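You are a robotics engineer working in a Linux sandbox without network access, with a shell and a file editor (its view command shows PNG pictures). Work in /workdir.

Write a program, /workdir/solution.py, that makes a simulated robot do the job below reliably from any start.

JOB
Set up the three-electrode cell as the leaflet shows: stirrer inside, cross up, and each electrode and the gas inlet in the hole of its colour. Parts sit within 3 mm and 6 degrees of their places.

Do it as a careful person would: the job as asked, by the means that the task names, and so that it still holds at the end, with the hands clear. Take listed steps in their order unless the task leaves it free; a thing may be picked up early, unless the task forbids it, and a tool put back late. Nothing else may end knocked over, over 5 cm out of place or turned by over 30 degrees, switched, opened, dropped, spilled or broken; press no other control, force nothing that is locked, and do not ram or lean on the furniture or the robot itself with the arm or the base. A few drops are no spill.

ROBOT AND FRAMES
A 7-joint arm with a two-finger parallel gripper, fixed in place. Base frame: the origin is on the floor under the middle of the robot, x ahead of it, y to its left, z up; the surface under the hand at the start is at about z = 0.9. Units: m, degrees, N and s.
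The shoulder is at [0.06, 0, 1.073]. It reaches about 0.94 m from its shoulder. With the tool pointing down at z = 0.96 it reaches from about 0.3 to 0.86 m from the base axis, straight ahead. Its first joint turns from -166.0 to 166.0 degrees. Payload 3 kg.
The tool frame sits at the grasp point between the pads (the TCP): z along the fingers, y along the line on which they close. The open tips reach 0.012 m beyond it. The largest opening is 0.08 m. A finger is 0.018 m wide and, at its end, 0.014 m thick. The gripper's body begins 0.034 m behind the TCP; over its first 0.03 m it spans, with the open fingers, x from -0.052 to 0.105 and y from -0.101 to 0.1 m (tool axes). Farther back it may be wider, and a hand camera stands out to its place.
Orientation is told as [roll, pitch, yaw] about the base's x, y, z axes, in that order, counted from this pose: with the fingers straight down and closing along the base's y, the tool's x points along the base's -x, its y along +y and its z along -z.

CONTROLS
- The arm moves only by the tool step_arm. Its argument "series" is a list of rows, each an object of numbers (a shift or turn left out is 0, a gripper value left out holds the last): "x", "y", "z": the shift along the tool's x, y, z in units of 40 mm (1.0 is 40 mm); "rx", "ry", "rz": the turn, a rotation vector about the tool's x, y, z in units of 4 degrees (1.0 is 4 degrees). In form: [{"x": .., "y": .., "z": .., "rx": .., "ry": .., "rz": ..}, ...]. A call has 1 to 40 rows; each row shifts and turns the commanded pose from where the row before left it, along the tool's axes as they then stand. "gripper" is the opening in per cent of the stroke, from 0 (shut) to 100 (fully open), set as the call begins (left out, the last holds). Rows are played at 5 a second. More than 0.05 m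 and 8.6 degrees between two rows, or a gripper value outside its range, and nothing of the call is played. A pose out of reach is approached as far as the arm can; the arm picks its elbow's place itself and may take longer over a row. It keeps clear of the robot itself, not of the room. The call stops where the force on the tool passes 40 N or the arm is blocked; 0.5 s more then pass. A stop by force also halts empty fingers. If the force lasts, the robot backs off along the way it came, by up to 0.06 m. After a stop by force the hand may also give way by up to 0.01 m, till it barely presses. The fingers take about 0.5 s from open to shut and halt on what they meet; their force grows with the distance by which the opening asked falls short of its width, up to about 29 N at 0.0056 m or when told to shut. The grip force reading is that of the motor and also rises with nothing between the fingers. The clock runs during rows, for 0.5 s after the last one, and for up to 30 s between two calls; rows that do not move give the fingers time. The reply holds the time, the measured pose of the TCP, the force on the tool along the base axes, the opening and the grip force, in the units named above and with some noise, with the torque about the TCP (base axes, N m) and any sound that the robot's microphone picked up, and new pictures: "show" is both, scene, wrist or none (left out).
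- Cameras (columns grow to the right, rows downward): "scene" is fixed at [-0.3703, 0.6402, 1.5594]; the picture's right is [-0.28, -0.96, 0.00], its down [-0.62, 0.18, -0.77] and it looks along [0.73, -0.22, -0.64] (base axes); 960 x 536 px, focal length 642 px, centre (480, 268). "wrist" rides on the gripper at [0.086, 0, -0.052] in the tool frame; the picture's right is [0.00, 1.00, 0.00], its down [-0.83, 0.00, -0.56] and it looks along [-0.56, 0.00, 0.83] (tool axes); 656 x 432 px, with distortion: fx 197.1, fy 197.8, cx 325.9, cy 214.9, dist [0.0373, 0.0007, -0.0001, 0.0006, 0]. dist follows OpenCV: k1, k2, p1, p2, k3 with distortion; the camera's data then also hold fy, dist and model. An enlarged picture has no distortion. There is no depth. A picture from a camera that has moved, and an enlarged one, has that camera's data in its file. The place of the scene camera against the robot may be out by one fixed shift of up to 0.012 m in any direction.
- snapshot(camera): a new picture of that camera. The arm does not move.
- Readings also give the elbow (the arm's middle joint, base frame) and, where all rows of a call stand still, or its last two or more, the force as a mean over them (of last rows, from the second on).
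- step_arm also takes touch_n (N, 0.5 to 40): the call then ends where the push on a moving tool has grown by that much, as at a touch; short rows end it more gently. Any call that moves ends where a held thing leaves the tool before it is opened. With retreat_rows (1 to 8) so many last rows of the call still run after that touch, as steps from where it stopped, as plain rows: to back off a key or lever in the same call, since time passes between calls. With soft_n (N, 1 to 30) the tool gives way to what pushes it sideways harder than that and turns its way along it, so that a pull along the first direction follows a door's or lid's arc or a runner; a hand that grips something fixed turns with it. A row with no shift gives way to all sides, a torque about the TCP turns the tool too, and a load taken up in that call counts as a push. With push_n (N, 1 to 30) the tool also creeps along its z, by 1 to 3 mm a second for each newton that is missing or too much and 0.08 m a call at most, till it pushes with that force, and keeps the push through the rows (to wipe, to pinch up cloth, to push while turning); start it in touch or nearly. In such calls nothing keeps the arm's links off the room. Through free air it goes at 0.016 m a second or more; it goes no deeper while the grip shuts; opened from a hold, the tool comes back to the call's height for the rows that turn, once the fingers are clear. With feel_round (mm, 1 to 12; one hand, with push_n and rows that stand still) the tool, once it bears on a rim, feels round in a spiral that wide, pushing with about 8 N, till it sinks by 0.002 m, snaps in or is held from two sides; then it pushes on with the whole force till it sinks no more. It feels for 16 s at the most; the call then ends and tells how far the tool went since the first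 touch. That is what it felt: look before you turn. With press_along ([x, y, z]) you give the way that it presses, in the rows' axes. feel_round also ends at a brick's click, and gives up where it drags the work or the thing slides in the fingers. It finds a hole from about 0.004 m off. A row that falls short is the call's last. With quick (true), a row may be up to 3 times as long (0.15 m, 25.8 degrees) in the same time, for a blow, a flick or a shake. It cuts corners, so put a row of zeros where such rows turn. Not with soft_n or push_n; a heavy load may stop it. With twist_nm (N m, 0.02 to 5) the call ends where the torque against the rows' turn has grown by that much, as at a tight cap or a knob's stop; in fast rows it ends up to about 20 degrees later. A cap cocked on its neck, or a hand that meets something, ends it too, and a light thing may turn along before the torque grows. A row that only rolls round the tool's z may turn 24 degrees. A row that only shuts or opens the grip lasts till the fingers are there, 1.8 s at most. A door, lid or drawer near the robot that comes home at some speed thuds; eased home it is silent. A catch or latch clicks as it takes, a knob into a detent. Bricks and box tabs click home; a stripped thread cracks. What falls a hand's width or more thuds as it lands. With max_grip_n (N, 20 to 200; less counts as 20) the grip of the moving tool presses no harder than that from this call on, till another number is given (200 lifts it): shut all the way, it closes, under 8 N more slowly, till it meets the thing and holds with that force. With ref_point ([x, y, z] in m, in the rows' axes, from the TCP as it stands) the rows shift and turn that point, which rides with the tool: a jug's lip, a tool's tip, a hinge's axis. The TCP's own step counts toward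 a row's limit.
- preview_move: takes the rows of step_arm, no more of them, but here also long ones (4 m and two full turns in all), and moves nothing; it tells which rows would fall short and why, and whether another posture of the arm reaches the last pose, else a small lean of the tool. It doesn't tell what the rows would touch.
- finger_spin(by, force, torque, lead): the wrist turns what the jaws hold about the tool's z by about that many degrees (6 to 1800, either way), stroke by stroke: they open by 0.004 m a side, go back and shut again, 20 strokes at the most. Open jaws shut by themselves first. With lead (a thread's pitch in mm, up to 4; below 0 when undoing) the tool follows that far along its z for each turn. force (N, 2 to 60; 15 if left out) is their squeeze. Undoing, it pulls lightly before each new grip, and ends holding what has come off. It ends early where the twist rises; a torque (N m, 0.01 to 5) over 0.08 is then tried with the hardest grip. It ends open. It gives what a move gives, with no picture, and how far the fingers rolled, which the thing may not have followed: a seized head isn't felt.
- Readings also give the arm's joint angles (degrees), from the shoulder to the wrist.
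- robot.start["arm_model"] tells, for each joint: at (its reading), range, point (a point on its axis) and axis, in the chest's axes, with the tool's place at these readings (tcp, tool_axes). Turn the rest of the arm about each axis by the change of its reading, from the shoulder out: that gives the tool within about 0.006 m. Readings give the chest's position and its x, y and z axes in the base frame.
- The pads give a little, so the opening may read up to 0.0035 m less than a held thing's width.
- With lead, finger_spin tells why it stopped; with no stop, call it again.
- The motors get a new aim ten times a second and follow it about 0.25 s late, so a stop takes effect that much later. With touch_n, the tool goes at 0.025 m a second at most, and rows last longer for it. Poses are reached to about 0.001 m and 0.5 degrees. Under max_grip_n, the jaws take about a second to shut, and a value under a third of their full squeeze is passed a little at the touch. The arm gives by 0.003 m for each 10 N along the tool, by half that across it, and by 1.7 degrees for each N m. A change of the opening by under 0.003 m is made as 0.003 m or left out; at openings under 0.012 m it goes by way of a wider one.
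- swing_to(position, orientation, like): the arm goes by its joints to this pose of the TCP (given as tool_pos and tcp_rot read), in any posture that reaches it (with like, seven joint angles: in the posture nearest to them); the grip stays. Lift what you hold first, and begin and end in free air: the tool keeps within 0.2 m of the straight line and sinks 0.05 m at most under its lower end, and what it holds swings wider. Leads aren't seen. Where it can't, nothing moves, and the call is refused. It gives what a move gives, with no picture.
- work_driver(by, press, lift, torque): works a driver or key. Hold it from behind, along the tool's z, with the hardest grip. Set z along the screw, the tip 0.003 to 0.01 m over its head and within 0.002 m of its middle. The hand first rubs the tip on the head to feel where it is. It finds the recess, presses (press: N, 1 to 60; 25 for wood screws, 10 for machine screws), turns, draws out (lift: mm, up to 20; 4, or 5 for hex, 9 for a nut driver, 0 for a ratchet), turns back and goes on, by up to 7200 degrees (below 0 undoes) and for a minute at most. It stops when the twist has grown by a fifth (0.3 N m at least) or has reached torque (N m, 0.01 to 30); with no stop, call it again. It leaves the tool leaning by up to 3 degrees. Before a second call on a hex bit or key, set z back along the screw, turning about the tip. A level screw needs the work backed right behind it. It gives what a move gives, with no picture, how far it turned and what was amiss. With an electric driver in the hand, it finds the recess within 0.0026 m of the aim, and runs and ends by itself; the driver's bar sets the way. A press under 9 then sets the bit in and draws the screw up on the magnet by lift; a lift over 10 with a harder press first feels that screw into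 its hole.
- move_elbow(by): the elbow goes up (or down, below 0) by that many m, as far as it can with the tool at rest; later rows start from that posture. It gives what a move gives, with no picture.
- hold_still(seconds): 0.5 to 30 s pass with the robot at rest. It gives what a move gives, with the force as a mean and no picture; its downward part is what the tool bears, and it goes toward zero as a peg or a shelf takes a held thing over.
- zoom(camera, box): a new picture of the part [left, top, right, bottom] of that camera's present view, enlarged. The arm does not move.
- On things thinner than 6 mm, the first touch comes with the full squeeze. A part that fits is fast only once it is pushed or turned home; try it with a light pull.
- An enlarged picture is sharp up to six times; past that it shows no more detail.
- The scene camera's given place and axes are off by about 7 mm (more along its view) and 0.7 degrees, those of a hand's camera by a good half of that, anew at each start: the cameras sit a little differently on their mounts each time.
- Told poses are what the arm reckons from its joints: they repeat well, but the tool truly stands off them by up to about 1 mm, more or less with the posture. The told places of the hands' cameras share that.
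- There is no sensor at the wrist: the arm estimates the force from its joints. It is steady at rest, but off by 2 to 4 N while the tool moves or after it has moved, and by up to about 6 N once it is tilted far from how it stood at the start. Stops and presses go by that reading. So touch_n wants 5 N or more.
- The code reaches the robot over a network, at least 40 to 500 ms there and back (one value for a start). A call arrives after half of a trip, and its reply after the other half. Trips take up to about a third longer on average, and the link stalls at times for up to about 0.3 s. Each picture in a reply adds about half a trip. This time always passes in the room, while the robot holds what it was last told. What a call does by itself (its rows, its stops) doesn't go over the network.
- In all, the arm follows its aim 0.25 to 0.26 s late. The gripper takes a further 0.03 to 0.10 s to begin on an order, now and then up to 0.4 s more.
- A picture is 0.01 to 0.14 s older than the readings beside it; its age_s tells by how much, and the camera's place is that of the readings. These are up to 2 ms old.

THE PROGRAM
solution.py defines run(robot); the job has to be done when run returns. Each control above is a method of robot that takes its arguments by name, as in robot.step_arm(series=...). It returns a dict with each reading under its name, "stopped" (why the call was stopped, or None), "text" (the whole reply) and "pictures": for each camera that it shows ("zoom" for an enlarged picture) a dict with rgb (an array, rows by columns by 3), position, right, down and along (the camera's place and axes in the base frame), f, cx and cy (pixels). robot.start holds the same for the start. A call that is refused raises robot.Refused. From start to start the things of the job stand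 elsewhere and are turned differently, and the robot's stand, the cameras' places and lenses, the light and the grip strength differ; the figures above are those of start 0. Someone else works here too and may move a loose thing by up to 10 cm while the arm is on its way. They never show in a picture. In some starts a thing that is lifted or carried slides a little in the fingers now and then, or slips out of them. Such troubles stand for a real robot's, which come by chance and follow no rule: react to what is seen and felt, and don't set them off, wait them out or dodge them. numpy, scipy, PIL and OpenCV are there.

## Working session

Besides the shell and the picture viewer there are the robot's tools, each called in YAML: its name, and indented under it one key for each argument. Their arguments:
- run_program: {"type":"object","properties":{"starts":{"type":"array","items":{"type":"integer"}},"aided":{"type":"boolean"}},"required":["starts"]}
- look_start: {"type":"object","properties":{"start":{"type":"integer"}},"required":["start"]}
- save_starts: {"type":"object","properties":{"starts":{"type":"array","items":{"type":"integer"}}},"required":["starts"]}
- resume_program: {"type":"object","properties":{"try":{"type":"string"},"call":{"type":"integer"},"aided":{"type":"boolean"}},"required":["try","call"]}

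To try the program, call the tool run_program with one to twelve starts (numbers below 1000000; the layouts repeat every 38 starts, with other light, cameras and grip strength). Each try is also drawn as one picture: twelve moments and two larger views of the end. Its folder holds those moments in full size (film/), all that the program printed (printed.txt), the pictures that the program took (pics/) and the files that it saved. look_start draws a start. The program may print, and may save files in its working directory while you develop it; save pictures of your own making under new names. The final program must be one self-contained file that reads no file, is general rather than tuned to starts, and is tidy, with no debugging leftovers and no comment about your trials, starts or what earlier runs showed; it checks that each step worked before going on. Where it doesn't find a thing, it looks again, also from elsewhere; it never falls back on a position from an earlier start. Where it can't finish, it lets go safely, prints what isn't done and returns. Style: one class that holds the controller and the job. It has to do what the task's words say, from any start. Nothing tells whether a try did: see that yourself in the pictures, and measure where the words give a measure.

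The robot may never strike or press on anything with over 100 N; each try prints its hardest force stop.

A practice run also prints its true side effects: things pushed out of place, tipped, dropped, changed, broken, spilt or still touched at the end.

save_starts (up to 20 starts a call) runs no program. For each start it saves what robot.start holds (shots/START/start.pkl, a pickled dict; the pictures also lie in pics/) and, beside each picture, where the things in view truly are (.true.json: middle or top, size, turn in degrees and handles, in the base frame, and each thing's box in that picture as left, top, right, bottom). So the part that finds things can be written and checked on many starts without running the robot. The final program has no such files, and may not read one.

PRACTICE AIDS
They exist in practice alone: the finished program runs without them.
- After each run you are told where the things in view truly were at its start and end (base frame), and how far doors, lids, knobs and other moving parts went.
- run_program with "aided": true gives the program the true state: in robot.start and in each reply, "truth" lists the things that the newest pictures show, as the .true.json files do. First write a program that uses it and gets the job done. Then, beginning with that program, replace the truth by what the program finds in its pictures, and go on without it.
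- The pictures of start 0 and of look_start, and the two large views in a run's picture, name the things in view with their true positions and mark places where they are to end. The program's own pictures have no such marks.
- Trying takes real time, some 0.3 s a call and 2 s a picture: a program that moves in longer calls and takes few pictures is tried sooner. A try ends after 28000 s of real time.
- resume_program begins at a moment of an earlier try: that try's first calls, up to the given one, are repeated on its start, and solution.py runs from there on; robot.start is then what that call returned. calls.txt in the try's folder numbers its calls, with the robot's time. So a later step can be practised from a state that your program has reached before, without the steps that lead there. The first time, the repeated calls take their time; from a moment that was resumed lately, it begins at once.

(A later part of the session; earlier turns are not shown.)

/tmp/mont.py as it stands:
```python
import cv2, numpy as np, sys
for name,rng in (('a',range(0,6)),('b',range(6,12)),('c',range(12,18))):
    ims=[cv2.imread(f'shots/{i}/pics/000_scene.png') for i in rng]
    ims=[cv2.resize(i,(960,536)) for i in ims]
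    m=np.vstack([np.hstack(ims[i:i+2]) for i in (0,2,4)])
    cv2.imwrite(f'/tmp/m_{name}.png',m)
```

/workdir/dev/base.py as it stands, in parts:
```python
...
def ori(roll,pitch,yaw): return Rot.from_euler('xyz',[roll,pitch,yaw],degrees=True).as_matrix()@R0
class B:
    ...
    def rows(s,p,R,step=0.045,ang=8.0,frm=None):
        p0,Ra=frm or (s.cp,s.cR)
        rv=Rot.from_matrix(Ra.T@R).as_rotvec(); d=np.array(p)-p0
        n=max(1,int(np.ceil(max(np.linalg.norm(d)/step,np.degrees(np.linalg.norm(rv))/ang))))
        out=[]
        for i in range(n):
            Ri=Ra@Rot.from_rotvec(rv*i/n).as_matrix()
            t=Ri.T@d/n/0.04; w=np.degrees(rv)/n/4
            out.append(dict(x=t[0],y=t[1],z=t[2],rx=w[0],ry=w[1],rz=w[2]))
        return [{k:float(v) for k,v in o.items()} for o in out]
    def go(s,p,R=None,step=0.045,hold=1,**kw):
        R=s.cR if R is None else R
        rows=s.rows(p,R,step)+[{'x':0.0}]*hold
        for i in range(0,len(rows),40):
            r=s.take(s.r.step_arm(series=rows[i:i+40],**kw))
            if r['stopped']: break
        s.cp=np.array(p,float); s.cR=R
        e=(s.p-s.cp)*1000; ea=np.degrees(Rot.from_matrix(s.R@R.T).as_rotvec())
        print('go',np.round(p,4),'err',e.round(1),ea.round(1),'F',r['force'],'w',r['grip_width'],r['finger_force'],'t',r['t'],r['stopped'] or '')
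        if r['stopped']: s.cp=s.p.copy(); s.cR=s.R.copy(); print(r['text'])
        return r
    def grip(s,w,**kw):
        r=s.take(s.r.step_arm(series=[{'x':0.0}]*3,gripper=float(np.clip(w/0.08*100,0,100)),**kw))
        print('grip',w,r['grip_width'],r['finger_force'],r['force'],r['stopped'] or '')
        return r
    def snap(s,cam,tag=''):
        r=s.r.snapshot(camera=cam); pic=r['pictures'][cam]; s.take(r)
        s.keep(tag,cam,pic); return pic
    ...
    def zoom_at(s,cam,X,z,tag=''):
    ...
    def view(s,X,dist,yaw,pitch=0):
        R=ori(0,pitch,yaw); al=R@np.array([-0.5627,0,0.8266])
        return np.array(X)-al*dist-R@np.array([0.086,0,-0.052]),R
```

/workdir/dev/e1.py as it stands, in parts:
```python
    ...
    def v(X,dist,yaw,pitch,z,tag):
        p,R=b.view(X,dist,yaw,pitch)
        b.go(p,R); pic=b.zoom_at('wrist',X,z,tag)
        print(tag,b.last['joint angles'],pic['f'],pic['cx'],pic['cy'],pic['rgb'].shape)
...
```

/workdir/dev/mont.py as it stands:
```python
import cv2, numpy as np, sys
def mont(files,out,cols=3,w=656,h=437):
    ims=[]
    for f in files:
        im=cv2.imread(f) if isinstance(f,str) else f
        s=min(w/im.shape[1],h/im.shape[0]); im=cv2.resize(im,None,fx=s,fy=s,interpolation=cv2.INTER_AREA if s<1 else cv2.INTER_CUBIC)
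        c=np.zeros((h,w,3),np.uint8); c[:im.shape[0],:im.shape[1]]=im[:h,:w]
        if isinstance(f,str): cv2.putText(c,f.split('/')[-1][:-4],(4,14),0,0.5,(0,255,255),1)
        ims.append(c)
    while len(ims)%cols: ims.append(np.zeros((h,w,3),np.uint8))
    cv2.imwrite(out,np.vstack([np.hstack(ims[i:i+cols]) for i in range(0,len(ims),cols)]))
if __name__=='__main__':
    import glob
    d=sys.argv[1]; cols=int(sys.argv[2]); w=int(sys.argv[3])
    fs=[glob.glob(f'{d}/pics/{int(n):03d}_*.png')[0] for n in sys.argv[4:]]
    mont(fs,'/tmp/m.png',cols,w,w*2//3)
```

View /tmp/m.png

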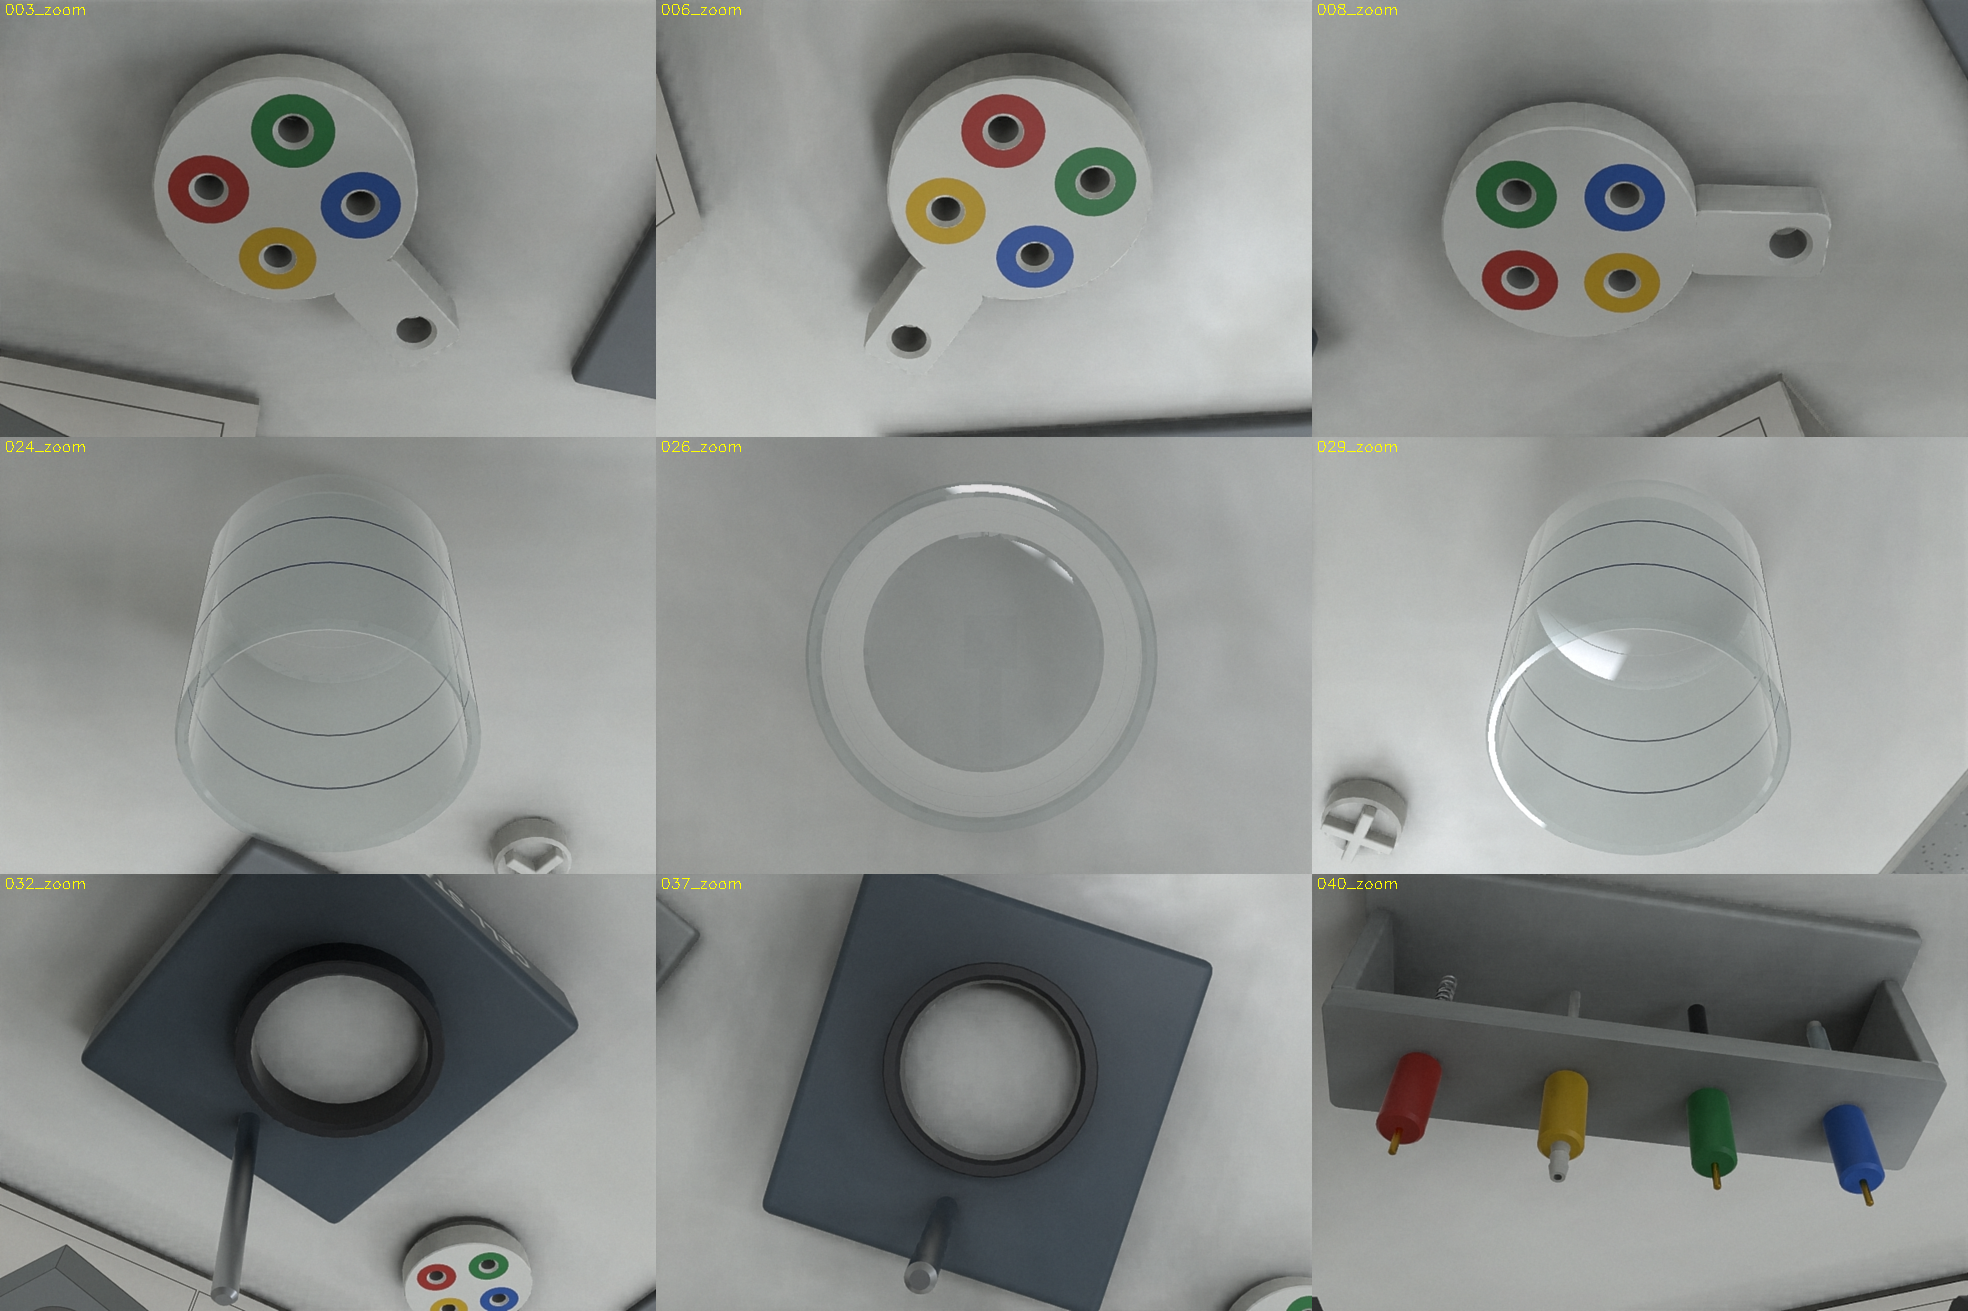

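```bash
cd /workdir; python3 dev/mont.py runs/003_start0 3 656 45 47 50 51 53 56
```

```text
(no output)
```

View /tmp/m.png

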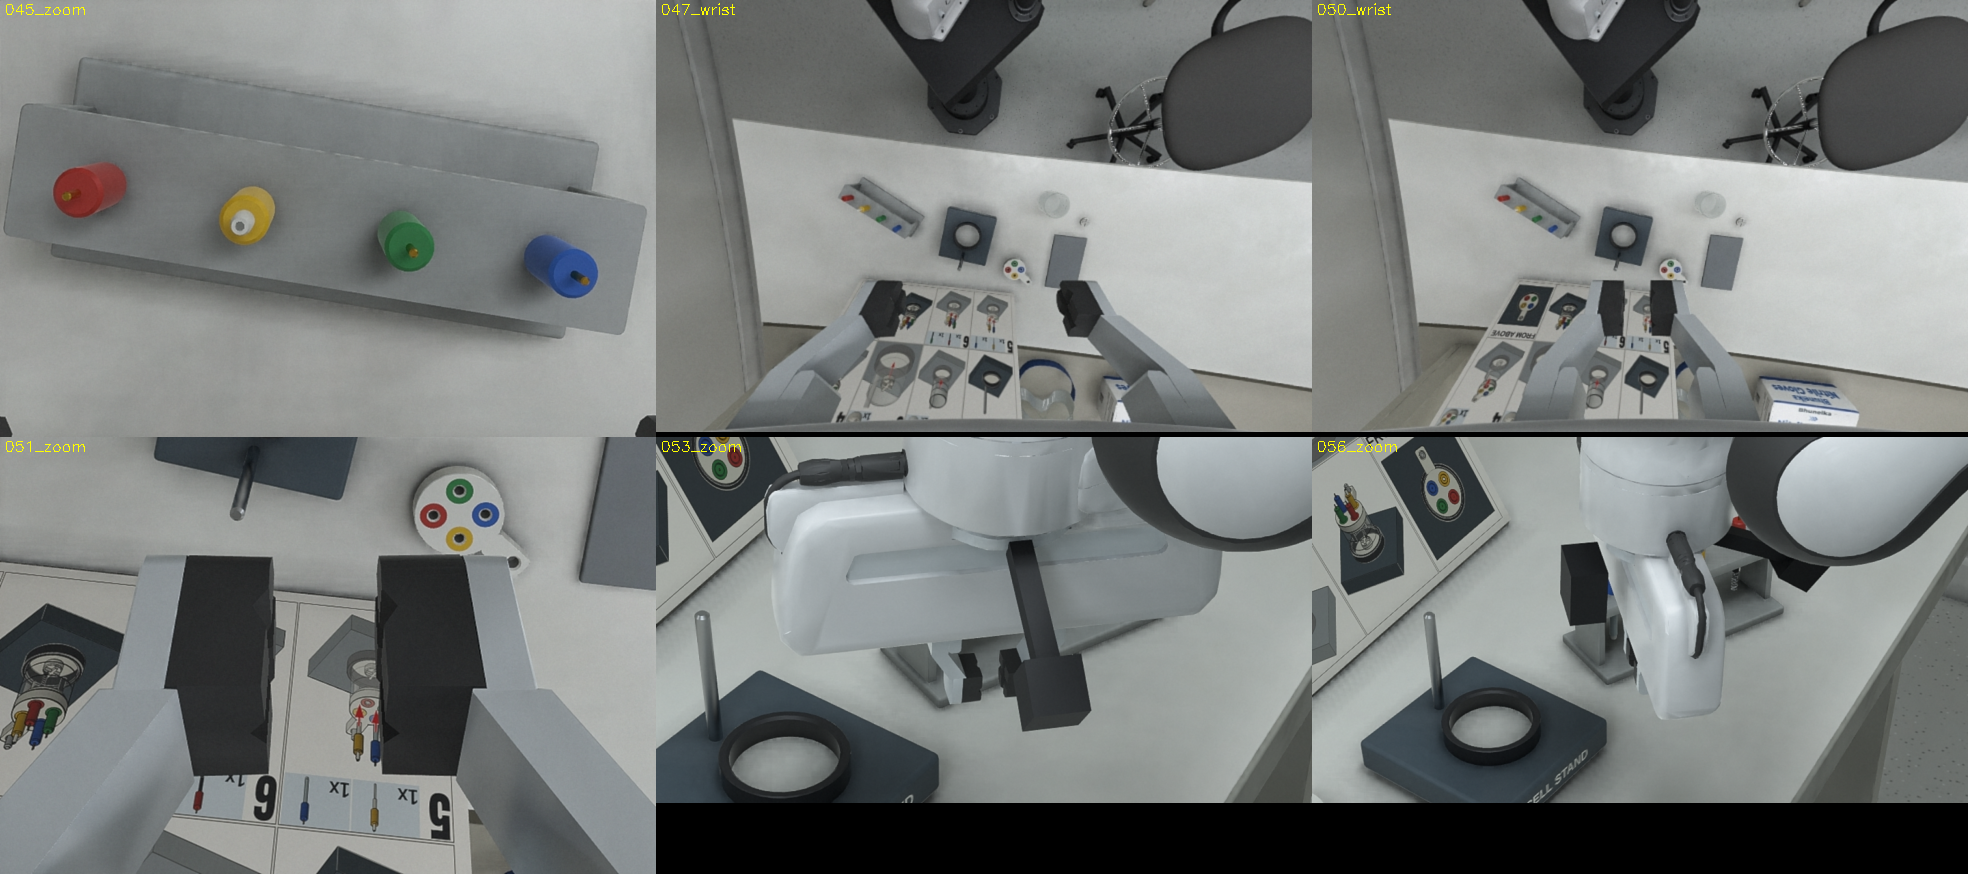

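```bash
cd /workdir; cat > dev/meas.py <<'EOF'
import numpy as np, cv2, pickle, glob
from scipy.spatial.transform import Rotation as Rot
from scipy.optimize import least_squares
from scipy.ndimage import map_coordinates, gaussian_filter
def load(run):
    log=pickle.load(open(glob.glob(f'{run}/**/log.pkl',recursive=True)[0],'rb'))
    fs=sorted(f for f in glob.glob(f'{run}/pics/*.png') if '/000_' not in f)
    assert len(fs)==len(log),(len(fs),len(log))
    for d,f in zip(log,fs):
        d['file']=f; d['rgb']=cv2.imread(f)[:,:,::-1].astype(np.float32); d['A']=np.array([d['right'],d['down'],d['along']]); d['C']=np.array(d['position'])
        u,_,vt=np.linalg.svd(d['A']); d['A']=u@vt
        d['sm']=cv2.GaussianBlur(d['rgb'],(0,0),0.8)
    return {int(d['file'].split('/')[-1][:3]):d for d in log}
def proj(v,X,h=np.zeros(6)):
    q=(np.asarray(X)-v['C'])@v['A'].T-h[:3]
    q=q@Rot.from_rotvec(h[3:6]).as_matrix().T
    return q[...,:2]/q[...,2:]*v['f']+[v['cx']-0.5,v['cy']-0.5]
def circ(c,r,n=60,a0=0,a1=360):
    a=np.radians(np.linspace(a0,a1,n,endpoint=False)); 
    return np.array(c)+r*np.c_[np.cos(a),np.sin(a),0*a], np.c_[-np.sin(a),np.cos(a),0*a]
def line(a,b,n=30):
    a=np.array(a,float);b=np.array(b,float);t=np.linspace(0,1,n)[:,None]
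    return a+t*(b-a), np.tile((b-a)/np.linalg.norm(b-a),(n,1))
def Rz(d): return Rot.from_euler('z',d,degrees=True).as_matrix()
def search(v,uv,nr,w,kind):
    s=np.arange(-w-1,w+1.01,0.5); P=uv[:,None]+nr[:,None]*s[None,:,None]
    I=np.stack([map_coordinates(v['sm'][:,:,c],[P[...,1],P[...,0]],order=1,mode='nearest') for c in range(3)],-1)
    if kind=='ridge':
        g=I.mean(-1); G=np.zeros_like(g); G[:,4:-4]=(g[:,8:]+g[:,:-8])/2-g[:,4:-4]
    else:
        G=np.zeros(I.shape[:2]); D=I[:,2:]-I[:,:-2]
        G[:,1:-1]=np.linalg.norm(D,axis=-1) if kind=='edge' else (D.mean(-1)*(1 if kind=='+' else -1))
    k=np.clip(G[:,1:-1].argmax(1)+1,2,len(s)-3); i=np.arange(len(k))
    a,b,c=G[i,k-1],G[i,k],G[i,k+1]; den=a-2*b+c
    off=np.clip(0.5*(a-c)/np.minimum(den,-1e-6),-1,1)
    H,W=v['sm'].shape[:2]
    ok=(b>1.5)&(uv[:,0]>3)&(uv[:,0]<W-3)&(uv[:,1]>3)&(uv[:,1]<H-3)
    return uv+nr*(s[k]+off*0.5)[:,None],ok
def fit(model,p0,free,V,ws=(14,8,4,3,2),draw=None):
    p=dict(p0)
    def H(p): return np.array([p.get(k,0) for k in ('h0','h1','h2','h3','h4','h5')])/1000
    for w in ws:
        obs=[]
        for (vi,(X,T),kind) in model(p):
            uv=proj(V[vi],X,H(p)); t=proj(V[vi],X+T*1e-4,H(p))-uv; t/=np.linalg.norm(t,axis=1)[:,None]; nr=np.c_[t[:,1],-t[:,0]]
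            e,ok=search(V[vi],uv,nr,w,kind); obs.append((e,nr,ok))
        def res(x):
            q=dict(p); q.update(zip(free,x))
            return np.concatenate([(((proj(V[vi],X,H(q))-e)*nr).sum(1))[ok] for (vi,(X,T),k),(e,nr,ok) in zip(model(q),obs)])
        r=least_squares(res,[p.get(k,0) for k in free],loss='cauchy',f_scale=max(0.4,w/6),x_scale='jac'); p.update(zip(free,r.x))
    print('med',np.median(abs(r.fun)).round(2),'inl',(abs(r.fun)<1).mean().round(2),{k:round(float(p[k]),2) for k in free})
    if draw:
        ims={}
        for (vi,(X,T),kind) in model(p):
            im=ims.setdefault(vi,V[vi]['rgb'][:,:,::-1].astype(np.uint8).copy())
            for u in proj(V[vi],X,H(p)): cv2.circle(im,(int(u[0]*16),int(u[1]*16)),10,(255,0,255),-1,cv2.LINE_AA,4)
        from mont import mont
        mont(list(ims.values()),draw,min(3,len(ims)))
    return p
EOF
cat > dev/m1.py <<'EOF'
from meas import *
V=load('../runs/003_start0')
def rays(v,uv):
    d=np.array([(uv[0]+.5-v['cx'])/v['f'],(uv[1]+.5-v['cy'])/v['f'],1])@v['A']; return d
def onz(v,uv,z): d=rays(v,uv); return v['C']+d*(z-v['C'][2])/d[2]
for vi,uvs in ((3,[(293,131),(208,189),(361,205),(278,258),(414,331)]),(6,[(439,181),(347,131),(379,256),(289,210),(253,340)]),(8,[(204,194),(208,280),(312,197),(310,283),(476,244)])):
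    print(vi,[ (onz(V[vi],u,0.919)[:2]*1000).round(1).tolist() for u in uvs])
def lid(p):
    out=[]
    c=np.array([p['lx'],p['ly'],p['lz']])/1000;R=Rz(p['lyaw'])
    for vi in (3,6,8,11):
        for sx in (-1,1):
            for sy in (-1,1):
                out.append((vi,circ(c+R@[sx*p['a']/1000,sy*p['a']/1000,0],p['ro']/1000,40),'edge'))
    return out
# init by ring centres
obs={3:[(293,131),(208,189),(361,205),(278,258)],6:[(439,181),(347,131),(379,256),(289,210)],8:[(204,194),(208,280),(312,197),(310,283)]}
def res(x):
    c=np.array([x[0],x[1],919])/1000;R=Rz(x[2]);a=x[3]/1000
    X=np.array([c+R@[sx*a,sy*a,0] for sx,sy in ((-1,-1),(1,-1),(-1,1),(1,1))])
    return np.concatenate([(proj(V[vi],X,x[4:]/1000)-np.array(u)).ravel() for vi,u in obs.items()]+[x[4:]/10])
r=least_squares(res,[286,692,8,12,0,0,0,0,0,0]);print(r.x.round(2),abs(r.fun).max())
hs=['h0','h1','h2','h3','h4','h5']
p=dict(lx=r.x[0],ly=r.x[1],lz=919,lyaw=r.x[2],a=r.x[3],ro=9,**dict(zip(hs,r.x[4:])))
p=fit(lid,p,list(p),V,ws=(6,4,3,2),draw='/tmp/m.png')
pickle.dump(p,open('p1.pkl','wb'))
EOF
cd dev; python3 m1.py
```

```text
3 [[275.9, 676.4], [300.4, 679.7], [272.4, 700.9], [296.8, 704.3], [279.2, 740.8]]
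6 [[275.6, 676.8], [299.9, 680.3], [272.1, 701.2], [296.7, 704.6], [279.1, 741.2]]
8 [[275.6, 675.5], [300.1, 679.0], [272.2, 699.8], [296.9, 703.4], [278.7, 740.1]]
[ 2.8571e+02  6.9020e+02  7.9700e+00  1.2260e+01  1.6000e-01 -3.9000e-01
  1.3100e+00  5.5000e-01 -2.0000e+00 -8.4000e-01] 0.9785911637845288
med 0.12 inl 1.0 {'lx': 285.69, 'ly': 690.58, 'lz': 919.66, 'lyaw': 8.01, 'a': 11.94, 'ro': 8.88, 'h0': -0.25, 'h1': -0.16, 'h2': 6.59, 'h3': 1.27, 'h4': -4.18, 'h5': 1.12}
```

```bash
cd /workdir/dev; cat > m2.py <<'EOF'
from meas import *
V=load('../runs/003_start0')
hs=['h0','h1','h2','h3','h4','h5']
p=pickle.load(open('p1.pkl','rb'))
def onz(v,uv,z):
    d=np.array([(uv[0]+.5-v['cx'])/v['f'],(uv[1]+.5-v['cy'])/v['f'],1])@v['A'];return v['C']+d*(z-v['C'][2])/d[2]
def lid(p):
    out=[]
    c=np.array([p['lx'],p['ly'],p['lz']])/1000;R=Rz(p['lyaw'])
    for vi in (3,6,8,11,51):
        for sx in (-1,1):
            for sy in (-1,1):
                out.append((vi,circ(c+R@[sx*p['a']/1000,sy*p['a']/1000,0],p['ro']/1000,40),'edge'))
    return out
p=fit(lid,p,['lx','ly','lz','lyaw','a','ro']+hs,V,ws=(6,4,3,2))
def glass(p):
    out=[]
    for vi in (24,29):
        for z in ('g1','g2'): out.append((vi,circ(np.array([p['gx'],p['gy'],p[z]])/1000,p['gr']/1000,80),'ridge'))
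    return out
p.update(gx=112,gy=605,g1=920,g2=936,gr=29)
p=fit(glass,p,['gx','gy','g1','g2','gr'],V,ws=(25,16,8,4,2),draw='/tmp/m.png')
def glass2(p):
    return [(26,circ(np.array([p['gx'],p['gy'],z])/1000,p[r]/1000,80),'edge') for z,r in ((960,'go'),(960,'gi'))]
p.update(go=29,gi=26.7)
p=fit(glass2,p,['gx','gy','go','gi'],V,ws=(5,3,2))
# triangulate points
def tri(obs):
    h=np.array([p[k] for k in hs])/1000
    r=least_squares(lambda X:np.concatenate([proj(V[vi],X,h)-u for vi,u in obs.items()]),[0.3,0.55,0.95]);return (r.x*1000).round(1),abs(r.fun).max().round(1)
print('rod',tri({32:(226,424),37:(264,404)}))
print('c1',tri({32:(333,348),37:(450,455)}))
print('c2',tri({32:(82,184),37:(107,333)}))
pickle.dump(p,open('p2.pkl','wb'))
def stand(p):
    out=[]
    for vi in (32,35,37):
        out.append((vi,circ(np.array([p['sx'],p['sy'],p['sz']])/1000,p['sro']/1000,80),'edge'))
        out.append((vi,circ(np.array([p['sx'],p['sy'],p['sz']])/1000,p['sri']/1000,80),'edge'))
    return out
print(onz(V[37],(333,196),0.936))
EOF
python3 m2.py; cd ..; cp /tmp/m.png /tmp/m1.png; python3 - <<'EOF'
import cv2,numpy as np
ims=[cv2.imread(f'/workdir/runs/003_start0/pics/{i:03d}_zoom.png') for i in (32,35,37)]
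ims=[(255*(i/255.)**0.55).astype(np.uint8) for i in ims]
a=cv2.imread('/tmp/m1.png'); a=np.hstack([a,np.zeros((437,656,3),np.uint8)])
cv2.imwrite('/tmp/m.png',np.vstack([np.hstack(ims),a]))
EOF
```

```text
med 0.13 inl 1.0 {'lx': 285.64, 'ly': 690.6, 'lz': 919.52, 'lyaw': 7.88, 'a': 11.92, 'ro': 8.86, 'h0': 0.03, 'h1': 0.32, 'h2': 6.95, 'h3': -1.17, 'h4': -2.99, 'h5': -0.88}
med 0.12 inl 0.99 {'gx': 111.46, 'gy': 604.18, 'g1': 922.54, 'g2': 940.61, 'gr': 28.85}
med 0.13 inl 0.96 {'gx': 111.46, 'gy': 604.34, 'go': 28.73, 'gi': 26.18}
rod (array([ 358.1,  569.6, 1014. ]), np.float64(0.8))
c1 (array([338.6, 640.3, 917.3]), np.float64(2.8))
c2 (array([411.7, 534.8, 927.1]), np.float64(0.2))
[0.32033302 0.53859781 0.936     ]
```

View /tmp/m.png

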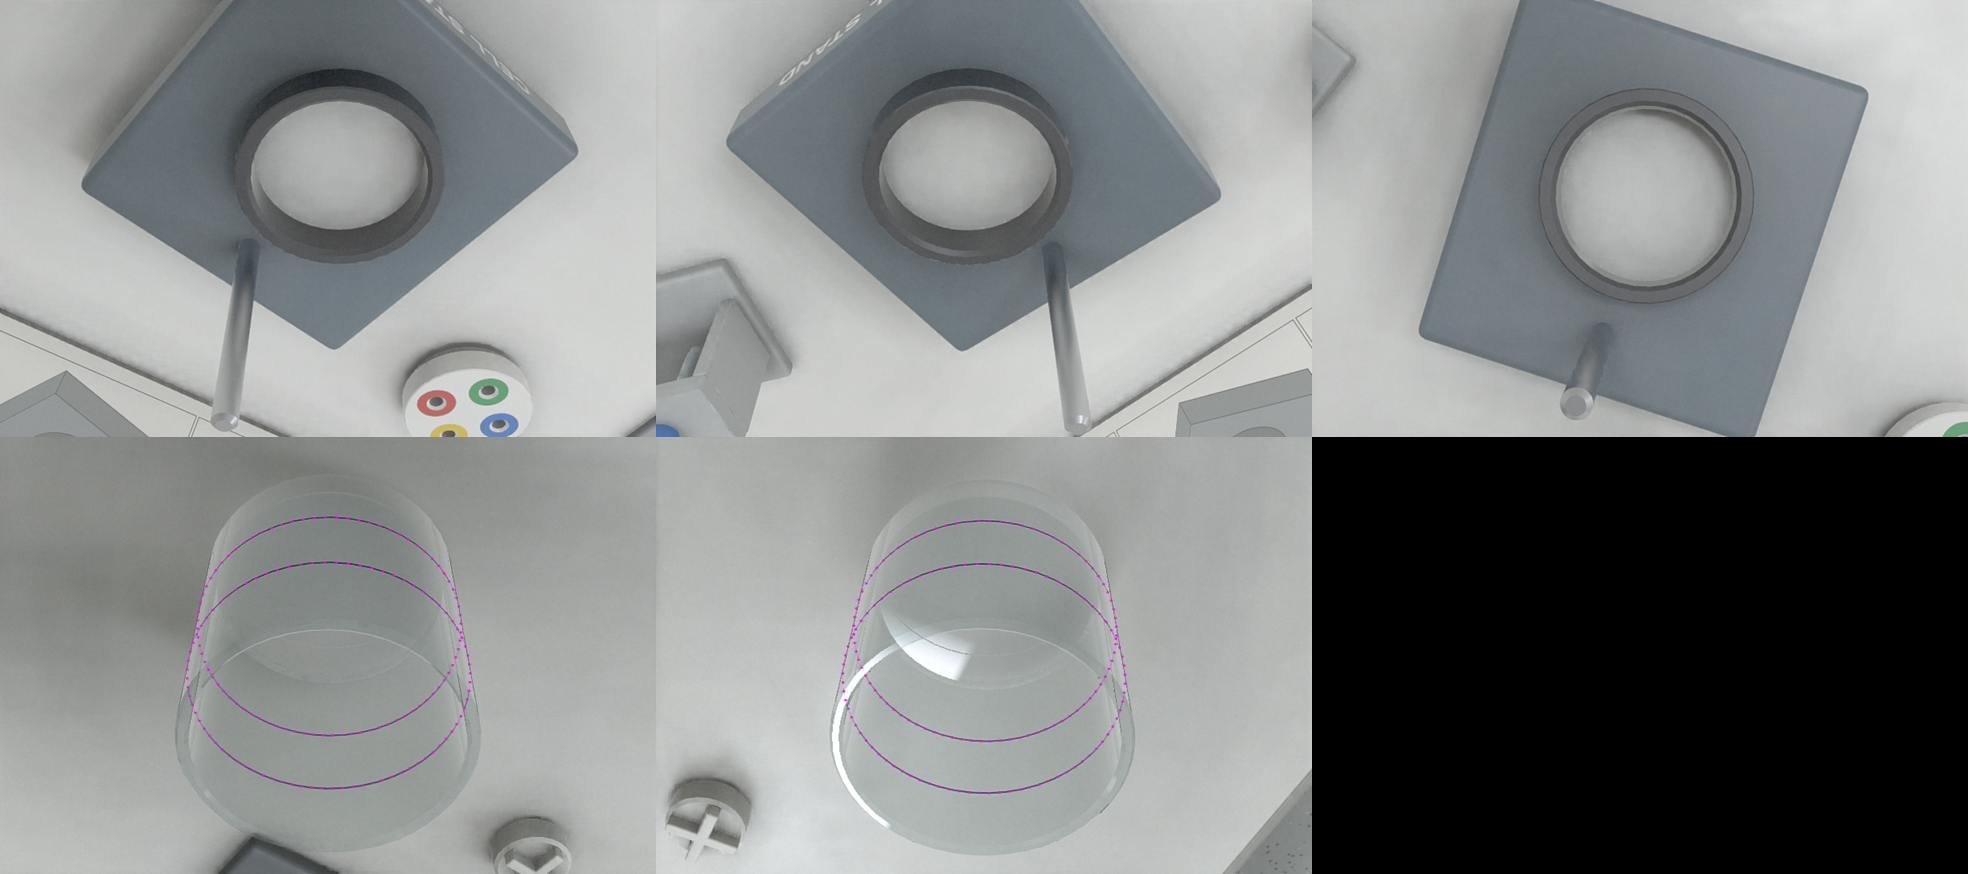

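```bash
cd /workdir; python3 - <<'EOF'
s=open('dev/base.py').read()
s=s.replace("p0,Ra=frm or (s.cp,s.cR)","p0,Ra=frm or (s.p,s.R)")
s=s.replace("if r['stopped']: s.cp=s.p.copy(); s.cR=s.R.copy(); print(r['text'])","if 'sound' in r['text'] or 'heard' in r['text'] or r['stopped']: print([l for l in r['text'].split('\\n') if not l.startswith(('t:','tool_pos','tcp_rot','force','ft_','grip_w','finger_f','joint','elbow','chest'))],list(r))")
open('dev/base.py','w').write(s)
EOF
cat > dev/e2.py <<'EOF'
def run(robot):
    b=B(robot); T=b.truth
    st=np.array(T['cell stand']['centre']); gl=np.array(T['glass cell']['centre']); sd=np.array(T['stirrer disc']['centre'])
    a=np.radians(T['cell stand']['yaw']+90); u=np.array([np.cos(a),np.sin(a),0]); ring=st-0.007*u
    def v(X,dist,yaw,pitch,z,tag):
        p,R=b.view(X,dist,yaw,pitch)
        b.go(p,R); pic=b.zoom_at('wrist',X,z,tag)
    r=robot.preview_move(series=b.rows([0.3,0.9,1.0],ori(0,0,60),step=5,ang=360)); print(r)
    r=robot.preview_move(series=b.rows([0.3,0.5,1.0],ori(0,0,60),step=5,ang=360)); print(r)
    b.go([0.15,0.55,1.15],ori(0,0,87))
    b.go([sd[0],sd[1],1.0],ori(0,0,87)); b.zoom_at('wrist',sd,6,'stir')
    b.go([sd[0],sd[1],0.95],ori(0,0,87)); b.zoom_at('wrist',sd,6,'stir')
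    b.go([sd[0],sd[1],0.92],ori(0,0,87)); b.zoom_at('wrist',sd,4,'stir')
    b.go([sd[0],sd[1],1.0],ori(0,0,87))
    b.go([sd[0],sd[1],1.0],ori(0,0,132)); 
    b.go([sd[0],sd[1],0.94],ori(0,0,132)); b.zoom_at('wrist',sd,6,'stir')
    b.go([sd[0],sd[1],1.05],ori(0,0,38))
    b.go([gl[0],gl[1],1.02]); b.zoom_at('wrist',gl,3,'gl')
    b.go([gl[0],gl[1],0.95],step=0.02); 
    b.grip(0.0,max_grip_n=20); b.grip(0.0)
    b.zoom_at('wrist',gl,2,'gl')
    b.go([gl[0],gl[1],1.1],step=0.02); b.zoom_at('wrist',b.p-[0,0,0.02],2,'gl')
    b.go([ring[0],ring[1],1.1],ori(0,0,38),step=0.03); b.zoom_at('wrist',b.p-[0,0,0.04],2,'gl')
    b.go([ring[0],ring[1],0.995],step=0.02); b.zoom_at('wrist',b.p-[0,0,0.04],2,'gl')
    b.zoom_at('scene',b.p-[0,0,0.02],5,'gl')
    b.go([ring[0],ring[1],0.965],step=0.003,touch_n=6,hold=0); print(b.p, b.last['text'])
    b.zoom_at('scene',b.p-[0,0,0.02],5,'gl')
    b.grip(0.08); b.go(b.p+[0,0,0.1],step=0.02); b.zoom_at('wrist',ring,4,'gl')
    b.snap('scene'); print(b.truth['glass cell'])
EOF
cat dev/base.py dev/e2.py > solution.py
```

```text
(no output)
```

run_program:
  starts: [0]
  aided: true

```text
start 0: the program ran to its end; ended at 38 s after 33 calls; force stops 0; side effects: none; picture: runs/004_start0/film.png
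truly, at the start (base frame, m): cell stand middle [0.325, 0.544, 0.957], turned -52.0 degrees; glass cell middle [0.112, 0.605, 0.93], turned 64.0 degrees; stirrer disc middle [0.071, 0.702, 0.907], turned 132.0 degrees; cell lid middle [0.284, 0.706, 0.909], turned 8.0 degrees; reference electrode middle [0.423, 0.42, 0.953], turned -73.0 degrees; working electrode middle [0.434, 0.382, 0.953], turned -73.0 degrees; gas inlet middle [0.446, 0.343, 0.954], turned -73.0 degrees; counter electrode middle [0.457, 0.305, 0.953], turned -73.0 degrees; electrode holder middle [0.44, 0.363, 0.93], turned -73.0 degrees
truly, at the end (base frame, m): cell stand middle [0.325, 0.544, 0.957], turned -52.0 degrees; glass cell middle [0.319, 0.54, 0.96], turned 64.0 degrees; stirrer disc middle [0.071, 0.702, 0.907], turned 132.0 degrees; cell lid middle [0.284, 0.706, 0.909], turned 8.0 degrees; reference electrode middle [0.423, 0.42, 0.953], turned -73.0 degrees; working electrode middle [0.434, 0.382, 0.953], turned -73.0 degrees; gas inlet middle [0.446, 0.343, 0.954], turned -73.0 degrees; counter electrode middle [0.457, 0.305, 0.953], turned -73.0 degrees; electrode holder middle [0.44, 0.363, 0.93], turned -73.0 degrees; electrode cell leaflet middle [0.549, 0.674, 1.033], turned -45.0 degrees; lid rest middle [0.172, 0.766, 0.903], turned -45.0 degrees
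   ] err [-0.1  0.4  1.4] [-0.  -0.3 -0.1] F [-0.9, 0.6, 0.3] w 0.0801 0.1 t 9.7 
go [0.071 0.702 1.   ] err [ 0.1 -0.4 -1.3] [0.  0.  0.4] F [-0.9, 0.5, 0.5] w 0.0801 0.0 t 11.7 
go [0.071 0.702 0.94 ] err [-0.6  0.6  0.7] [ 0.1  0.1 -0.2] F [-1.8, 1.6, 0.7] w 0.0801 0.1 t 13.0 
go [0.071 0.702 1.05 ] err [ 0.8 -0.2 -0.3] [-0.4 -0.2 -0.2] F [-1.1, 1.3, -0.7] w 0.0801 0.2 t 16.5 
go [0.112 0.605 1.02 ] err [ 0.2 -0.2 -0.5] [ 0.3  0.2 -0.1] F [-0.5, 0.8, -0.7] w 0.0801 0.1 t 17.9 
go [0.112 0.605 0.95 ] err [-0.1  0.1 -0.3] [ 0.1 -0.1  0.2] F [0.7, -0.5, -0.4] w 0.0801 0.0 t 19.9 
grip 0.0 0.0574 17.1 [0.8, -0.5, -0.3] 
grip 0.0 0.0574 17.5 [0.6, -0.5, -0.4] 
go [0.112 0.605 1.1  ] err [-0.4  0.1  0. ] [ 0.1 -0.1  0.2] F [-1.0, -0.1, -1.2] w 0.0574 17.0 t 26.1 
go [0.3195 0.5397 1.1   ] err [ 0.2 -0.3  0.7] [ 0.   0.  -0.2] F [-2.2, 0.3, -0.8] w 0.0574 17.3 t 28.9 
go [0.3195 0.5397 0.995 ] err [-0.3 -0.1 -0.4] [ 0.1  0.1 -0.2] F [-0.6, -0.5, -1.3] w 0.0574 17.1 t 31.2 
go [0.3195 0.5397 0.965 ] err [ 0.2  0.1 14.5] [0.  0.  0.3] F [-1.3, 0.0, -0.4] w 0.0574 17.3 t 33.7 stopped in row 7: the force on the tool changed by as much as was asked; the commanded pose now lies on the row's line, as far along as the tool got
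["stopped in row 7: the force on the tool changed by as much as was asked; the commanded pose now lies on the row's line, as far along as the tool got"] ['stopped', 'text', 't', 'tool_pos', 'tcp_rot', 'force', 'ft_torque', 'grip_width', 'finger_force', 'joint angles', 'elbow', "joints allow a turn about the tool's z of", 'chest position', 'chest axes', 'stopped in row 7', 'truth', 'pictures']
[0.3197 0.5398 0.9795] t: 33.7
tool_pos: [0.3197, 0.5398, 0.9795]
tcp_rot: [0.0, 0.0, 38.3]
force: [-1.3, 0.0, -0.4]
ft_torque: [0.09, -0.03, -0.06]
grip_width: 0.0574
finger_force: 17.3
joint angles: [73.7, 14.5, -9.8, 113.8, 3.1, 51.9, 23.9]
elbow: [0.1182, 0.1483, 1.359]
joints allow a turn about the tool's z of: [100.0, -240.0]
chest position: [0.0001, 0.0001, 1.0732]
chest axes: [[1.0, 0.0, 0.0], [0.0, 1.0, 0.0], [0.0, 0.0, 1.0]]
stopped in row 7: the force on the tool changed by as much as was asked; the commanded pose now lies on the row's line, as far along as the tool got
grip 0.08 0.0801 0.0 [-1.2, 0.0, -1.2] 
go [0.3193 0.539  1.0796] err [-0.8  0.3  0.4] [ 0.1 -0.1 -0.2] F [-0.7, 0.8, -1.3] w 0.0801 0.0 t 37.5 
{'name': 'glass cell', 'centre': [0.319, 0.54, 0.96], 'size': [0.058, 0.058, 0.06], 'yaw': 64.0, 'tilt': 0, 'foot_top_z': [0.93, 0.99]}
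```

```bash
cd /workdir; head -8 runs/004_start0/printed.txt | cut -c1-700; n=$(ls runs/004_start0/pics | grep zoom.png | cut -c1-3 | tr '\n' ' '); echo $n; python3 dev/mont.py runs/004_start0 4 490 $n
```

```text
{'stopped': None, 'text': 'would fall short: row 1 (row 1: the arm is stretched; short by 0.16 m and 16.0 degrees; no clear posture reaches the last pose from here)', 'would fall short': 'row 1 (row 1: the arm is stretched; short by 0.16 m and 16.0 degrees; no clear posture reaches the last pose from here)', 'truth': [{'name': 'cell stand', 'centre': [0.325, 0.544, 0.957], 'size': [0.124, 0.13, 0.114], 'yaw': -52.0, 'tilt': 0, 'foot_top_z': [0.9, 1.014]}, {'name': 'glass cell', 'centre': [0.112, 0.605, 0.93], 'size': [0.058, 0.058, 0.06], 'yaw': 64.0, 'tilt': 0, 'foot_top_z': [0.9, 0.96]}, {'name': 'stirrer disc', 'centre': [0.071, 0.702, 0.907], 'size': [0.022, 0.022, 0.013], 'yaw': 132.0, 
{'stopped': None, 'text': 'every row is in reach', 'every row is in reach': '', 'truth': [{'name': 'cell stand', 'centre': [0.325, 0.544, 0.957], 'size': [0.124, 0.13, 0.114], 'yaw': -52.0, 'tilt': 0, 'foot_top_z': [0.9, 1.014]}, {'name': 'glass cell', 'centre': [0.112, 0.605, 0.93], 'size': [0.058, 0.058, 0.06], 'yaw': 64.0, 'tilt': 0, 'foot_top_z': [0.9, 0.96]}, {'name': 'stirrer disc', 'centre': [0.071, 0.702, 0.907], 'size': [0.022, 0.022, 0.013], 'yaw': 132.0, 'tilt': 0, 'foot_top_z': [0.9, 0.913]}, {'name': 'cell lid', 'centre': [0.284, 0.706, 0.909], 'size': [0.059, 0.088, 0.019], 'yaw': 8.0, 'tilt': 0, 'foot_top_z': [0.9, 0.919]}, {'name': 'reference electrode', 'centre': [0.423, 0.4
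go [0.15 0.55 1.15] err [-0.5 -0.3 -0.1] [0.1 0.2 0.2] F [-0.8, -0.5, -1.5] w 0.0801 0.2 t 3.3 
go [0.071 0.702 1.   ] err [ 1.4  0.4 -0.9] [-0.2 -0.3  0. ] F [-0.4, 0.4, -0.8] w 0.0801 0.0 t 5.4 
go [0.071 0.702 0.95 ] err [-0.1 -0.2  0.5] [ 0.   0.2 -0.1] F [0.4, 0.4, 0.3] w 0.0801 0.0 t 6.9 
go [0.071 0.702 0.92 ] err [-0.3 -0.4 -0.4] [ 0.   0.2 -0.1] F [-2.2, -0.1, -0.3] w 0.0801 0.0 t 8.2 
go [0.071 0.702 1.   ] err [-0.1  0.4  1.4] [-0.  -0.3 -0.1] F [-0.9, 0.6, 0.3] w 0.0801 0.1 t 9.7 
go [0.071 0.702 1.   ] err [ 0.1 -0.4 -1.3] [0.  0.  0.4] F [-0.9, 0.5, 0.5] w 0.0801 0.0 t 11.7 
006 008 010 015 019 024 026 029 031 032 034 038
```

View /tmp/m.png

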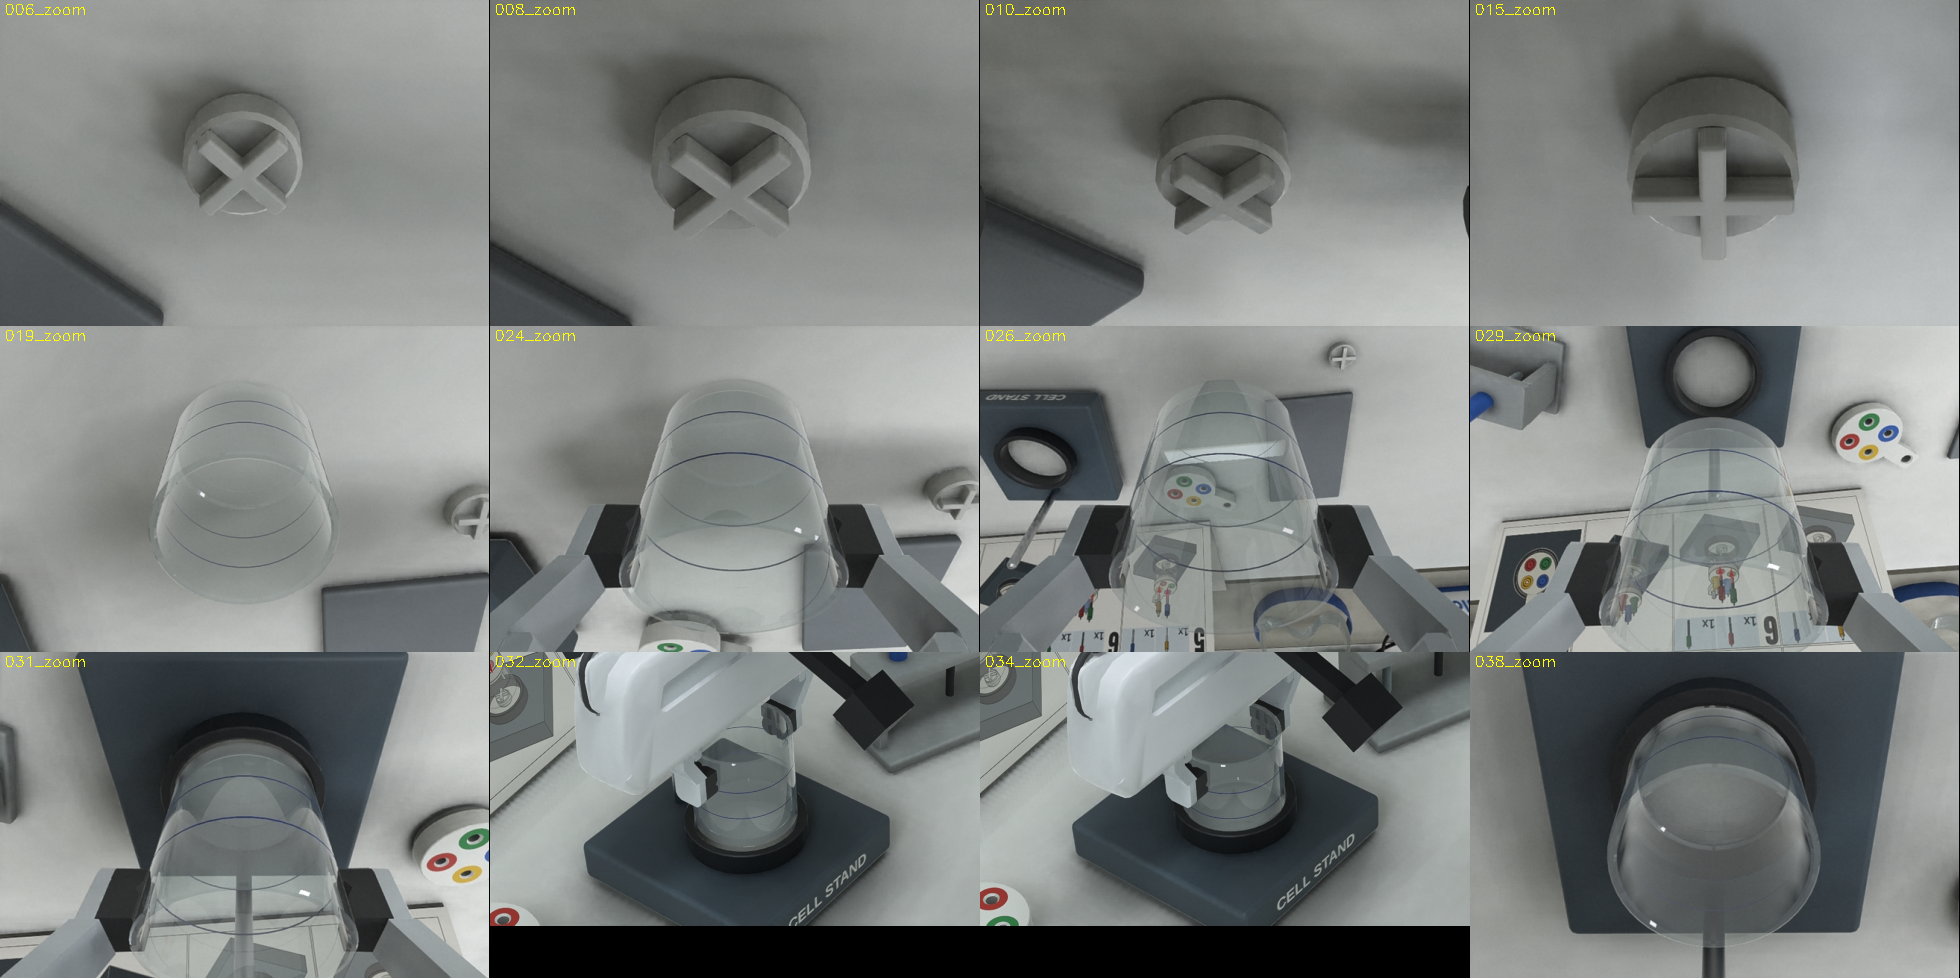

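```bash
cd /workdir; tail -3 runs/004_start0/calls.txt | cut -c1-200; cat > dev/e3.py <<'EOF'
def run(robot):
    b=B(robot); b.snap('scene'); b.scene=b.log[-1]; T=b.truth
    sd=np.array(T['stirrer disc']['centre']); ring=np.array([0.3195,0.5397,0.93])
    Y=87
    b.go([sd[0],sd[1],1.1],ori(0,0,Y)); b.grip(0.04)
    b.go([sd[0],sd[1],0.94]); b.go([sd[0],sd[1],0.9218],step=0.01); b.go([sd[0],sd[1],0.9218],step=0.01)
    b.zoom_at('wrist',sd,4,'stir')
    b.grip(0.0,max_grip_n=20); b.grip(0.0)
    b.zoom_at('wrist',sd,4,'stir'); b.zoom_at('scene',sd,6,'stir')
    b.go([sd[0],sd[1],1.1],step=0.03); b.zoom_at('wrist',b.p-[0,0,0.015],5,'stir')
    b.go([ring[0],ring[1],1.1],ori(0,0,128),step=0.03)
    b.go([ring[0],ring[1],1.01],step=0.02); b.go([ring[0],ring[1],1.01],step=0.02)
    b.zoom_at('wrist',b.p-[0,0,0.02],3,'stir')
    b.go([ring[0],ring[1],0.96],step=0.002,touch_n=5,hold=0); print(b.p)
    b.zoom_at('wrist',b.p-[0,0,0.02],3,'stir'); b.zoom_at('scene',b.p-[0,0,0.02],6,'stir')
    print(b.truth['stirrer disc'],b.truth['glass cell'])
    b.go(b.p+[0,0,0.003])
    b.grip(b.last['grip_width']+0.003)
    b.zoom_at('wrist',b.p-[0,0,0.02],3,'stir')
    b.go(b.p+[0,0,0.1],step=0.02); b.zoom_at('wrist',ring,5,'gl')
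    b.snap('scene'); print(b.truth['stirrer disc'],b.truth['glass cell'])
EOF
cat dev/base.py dev/e3.py > solution.py
```

```text
31 37.5 s step_arm
32 37.6 s zoom
33 37.9 s snapshot
```

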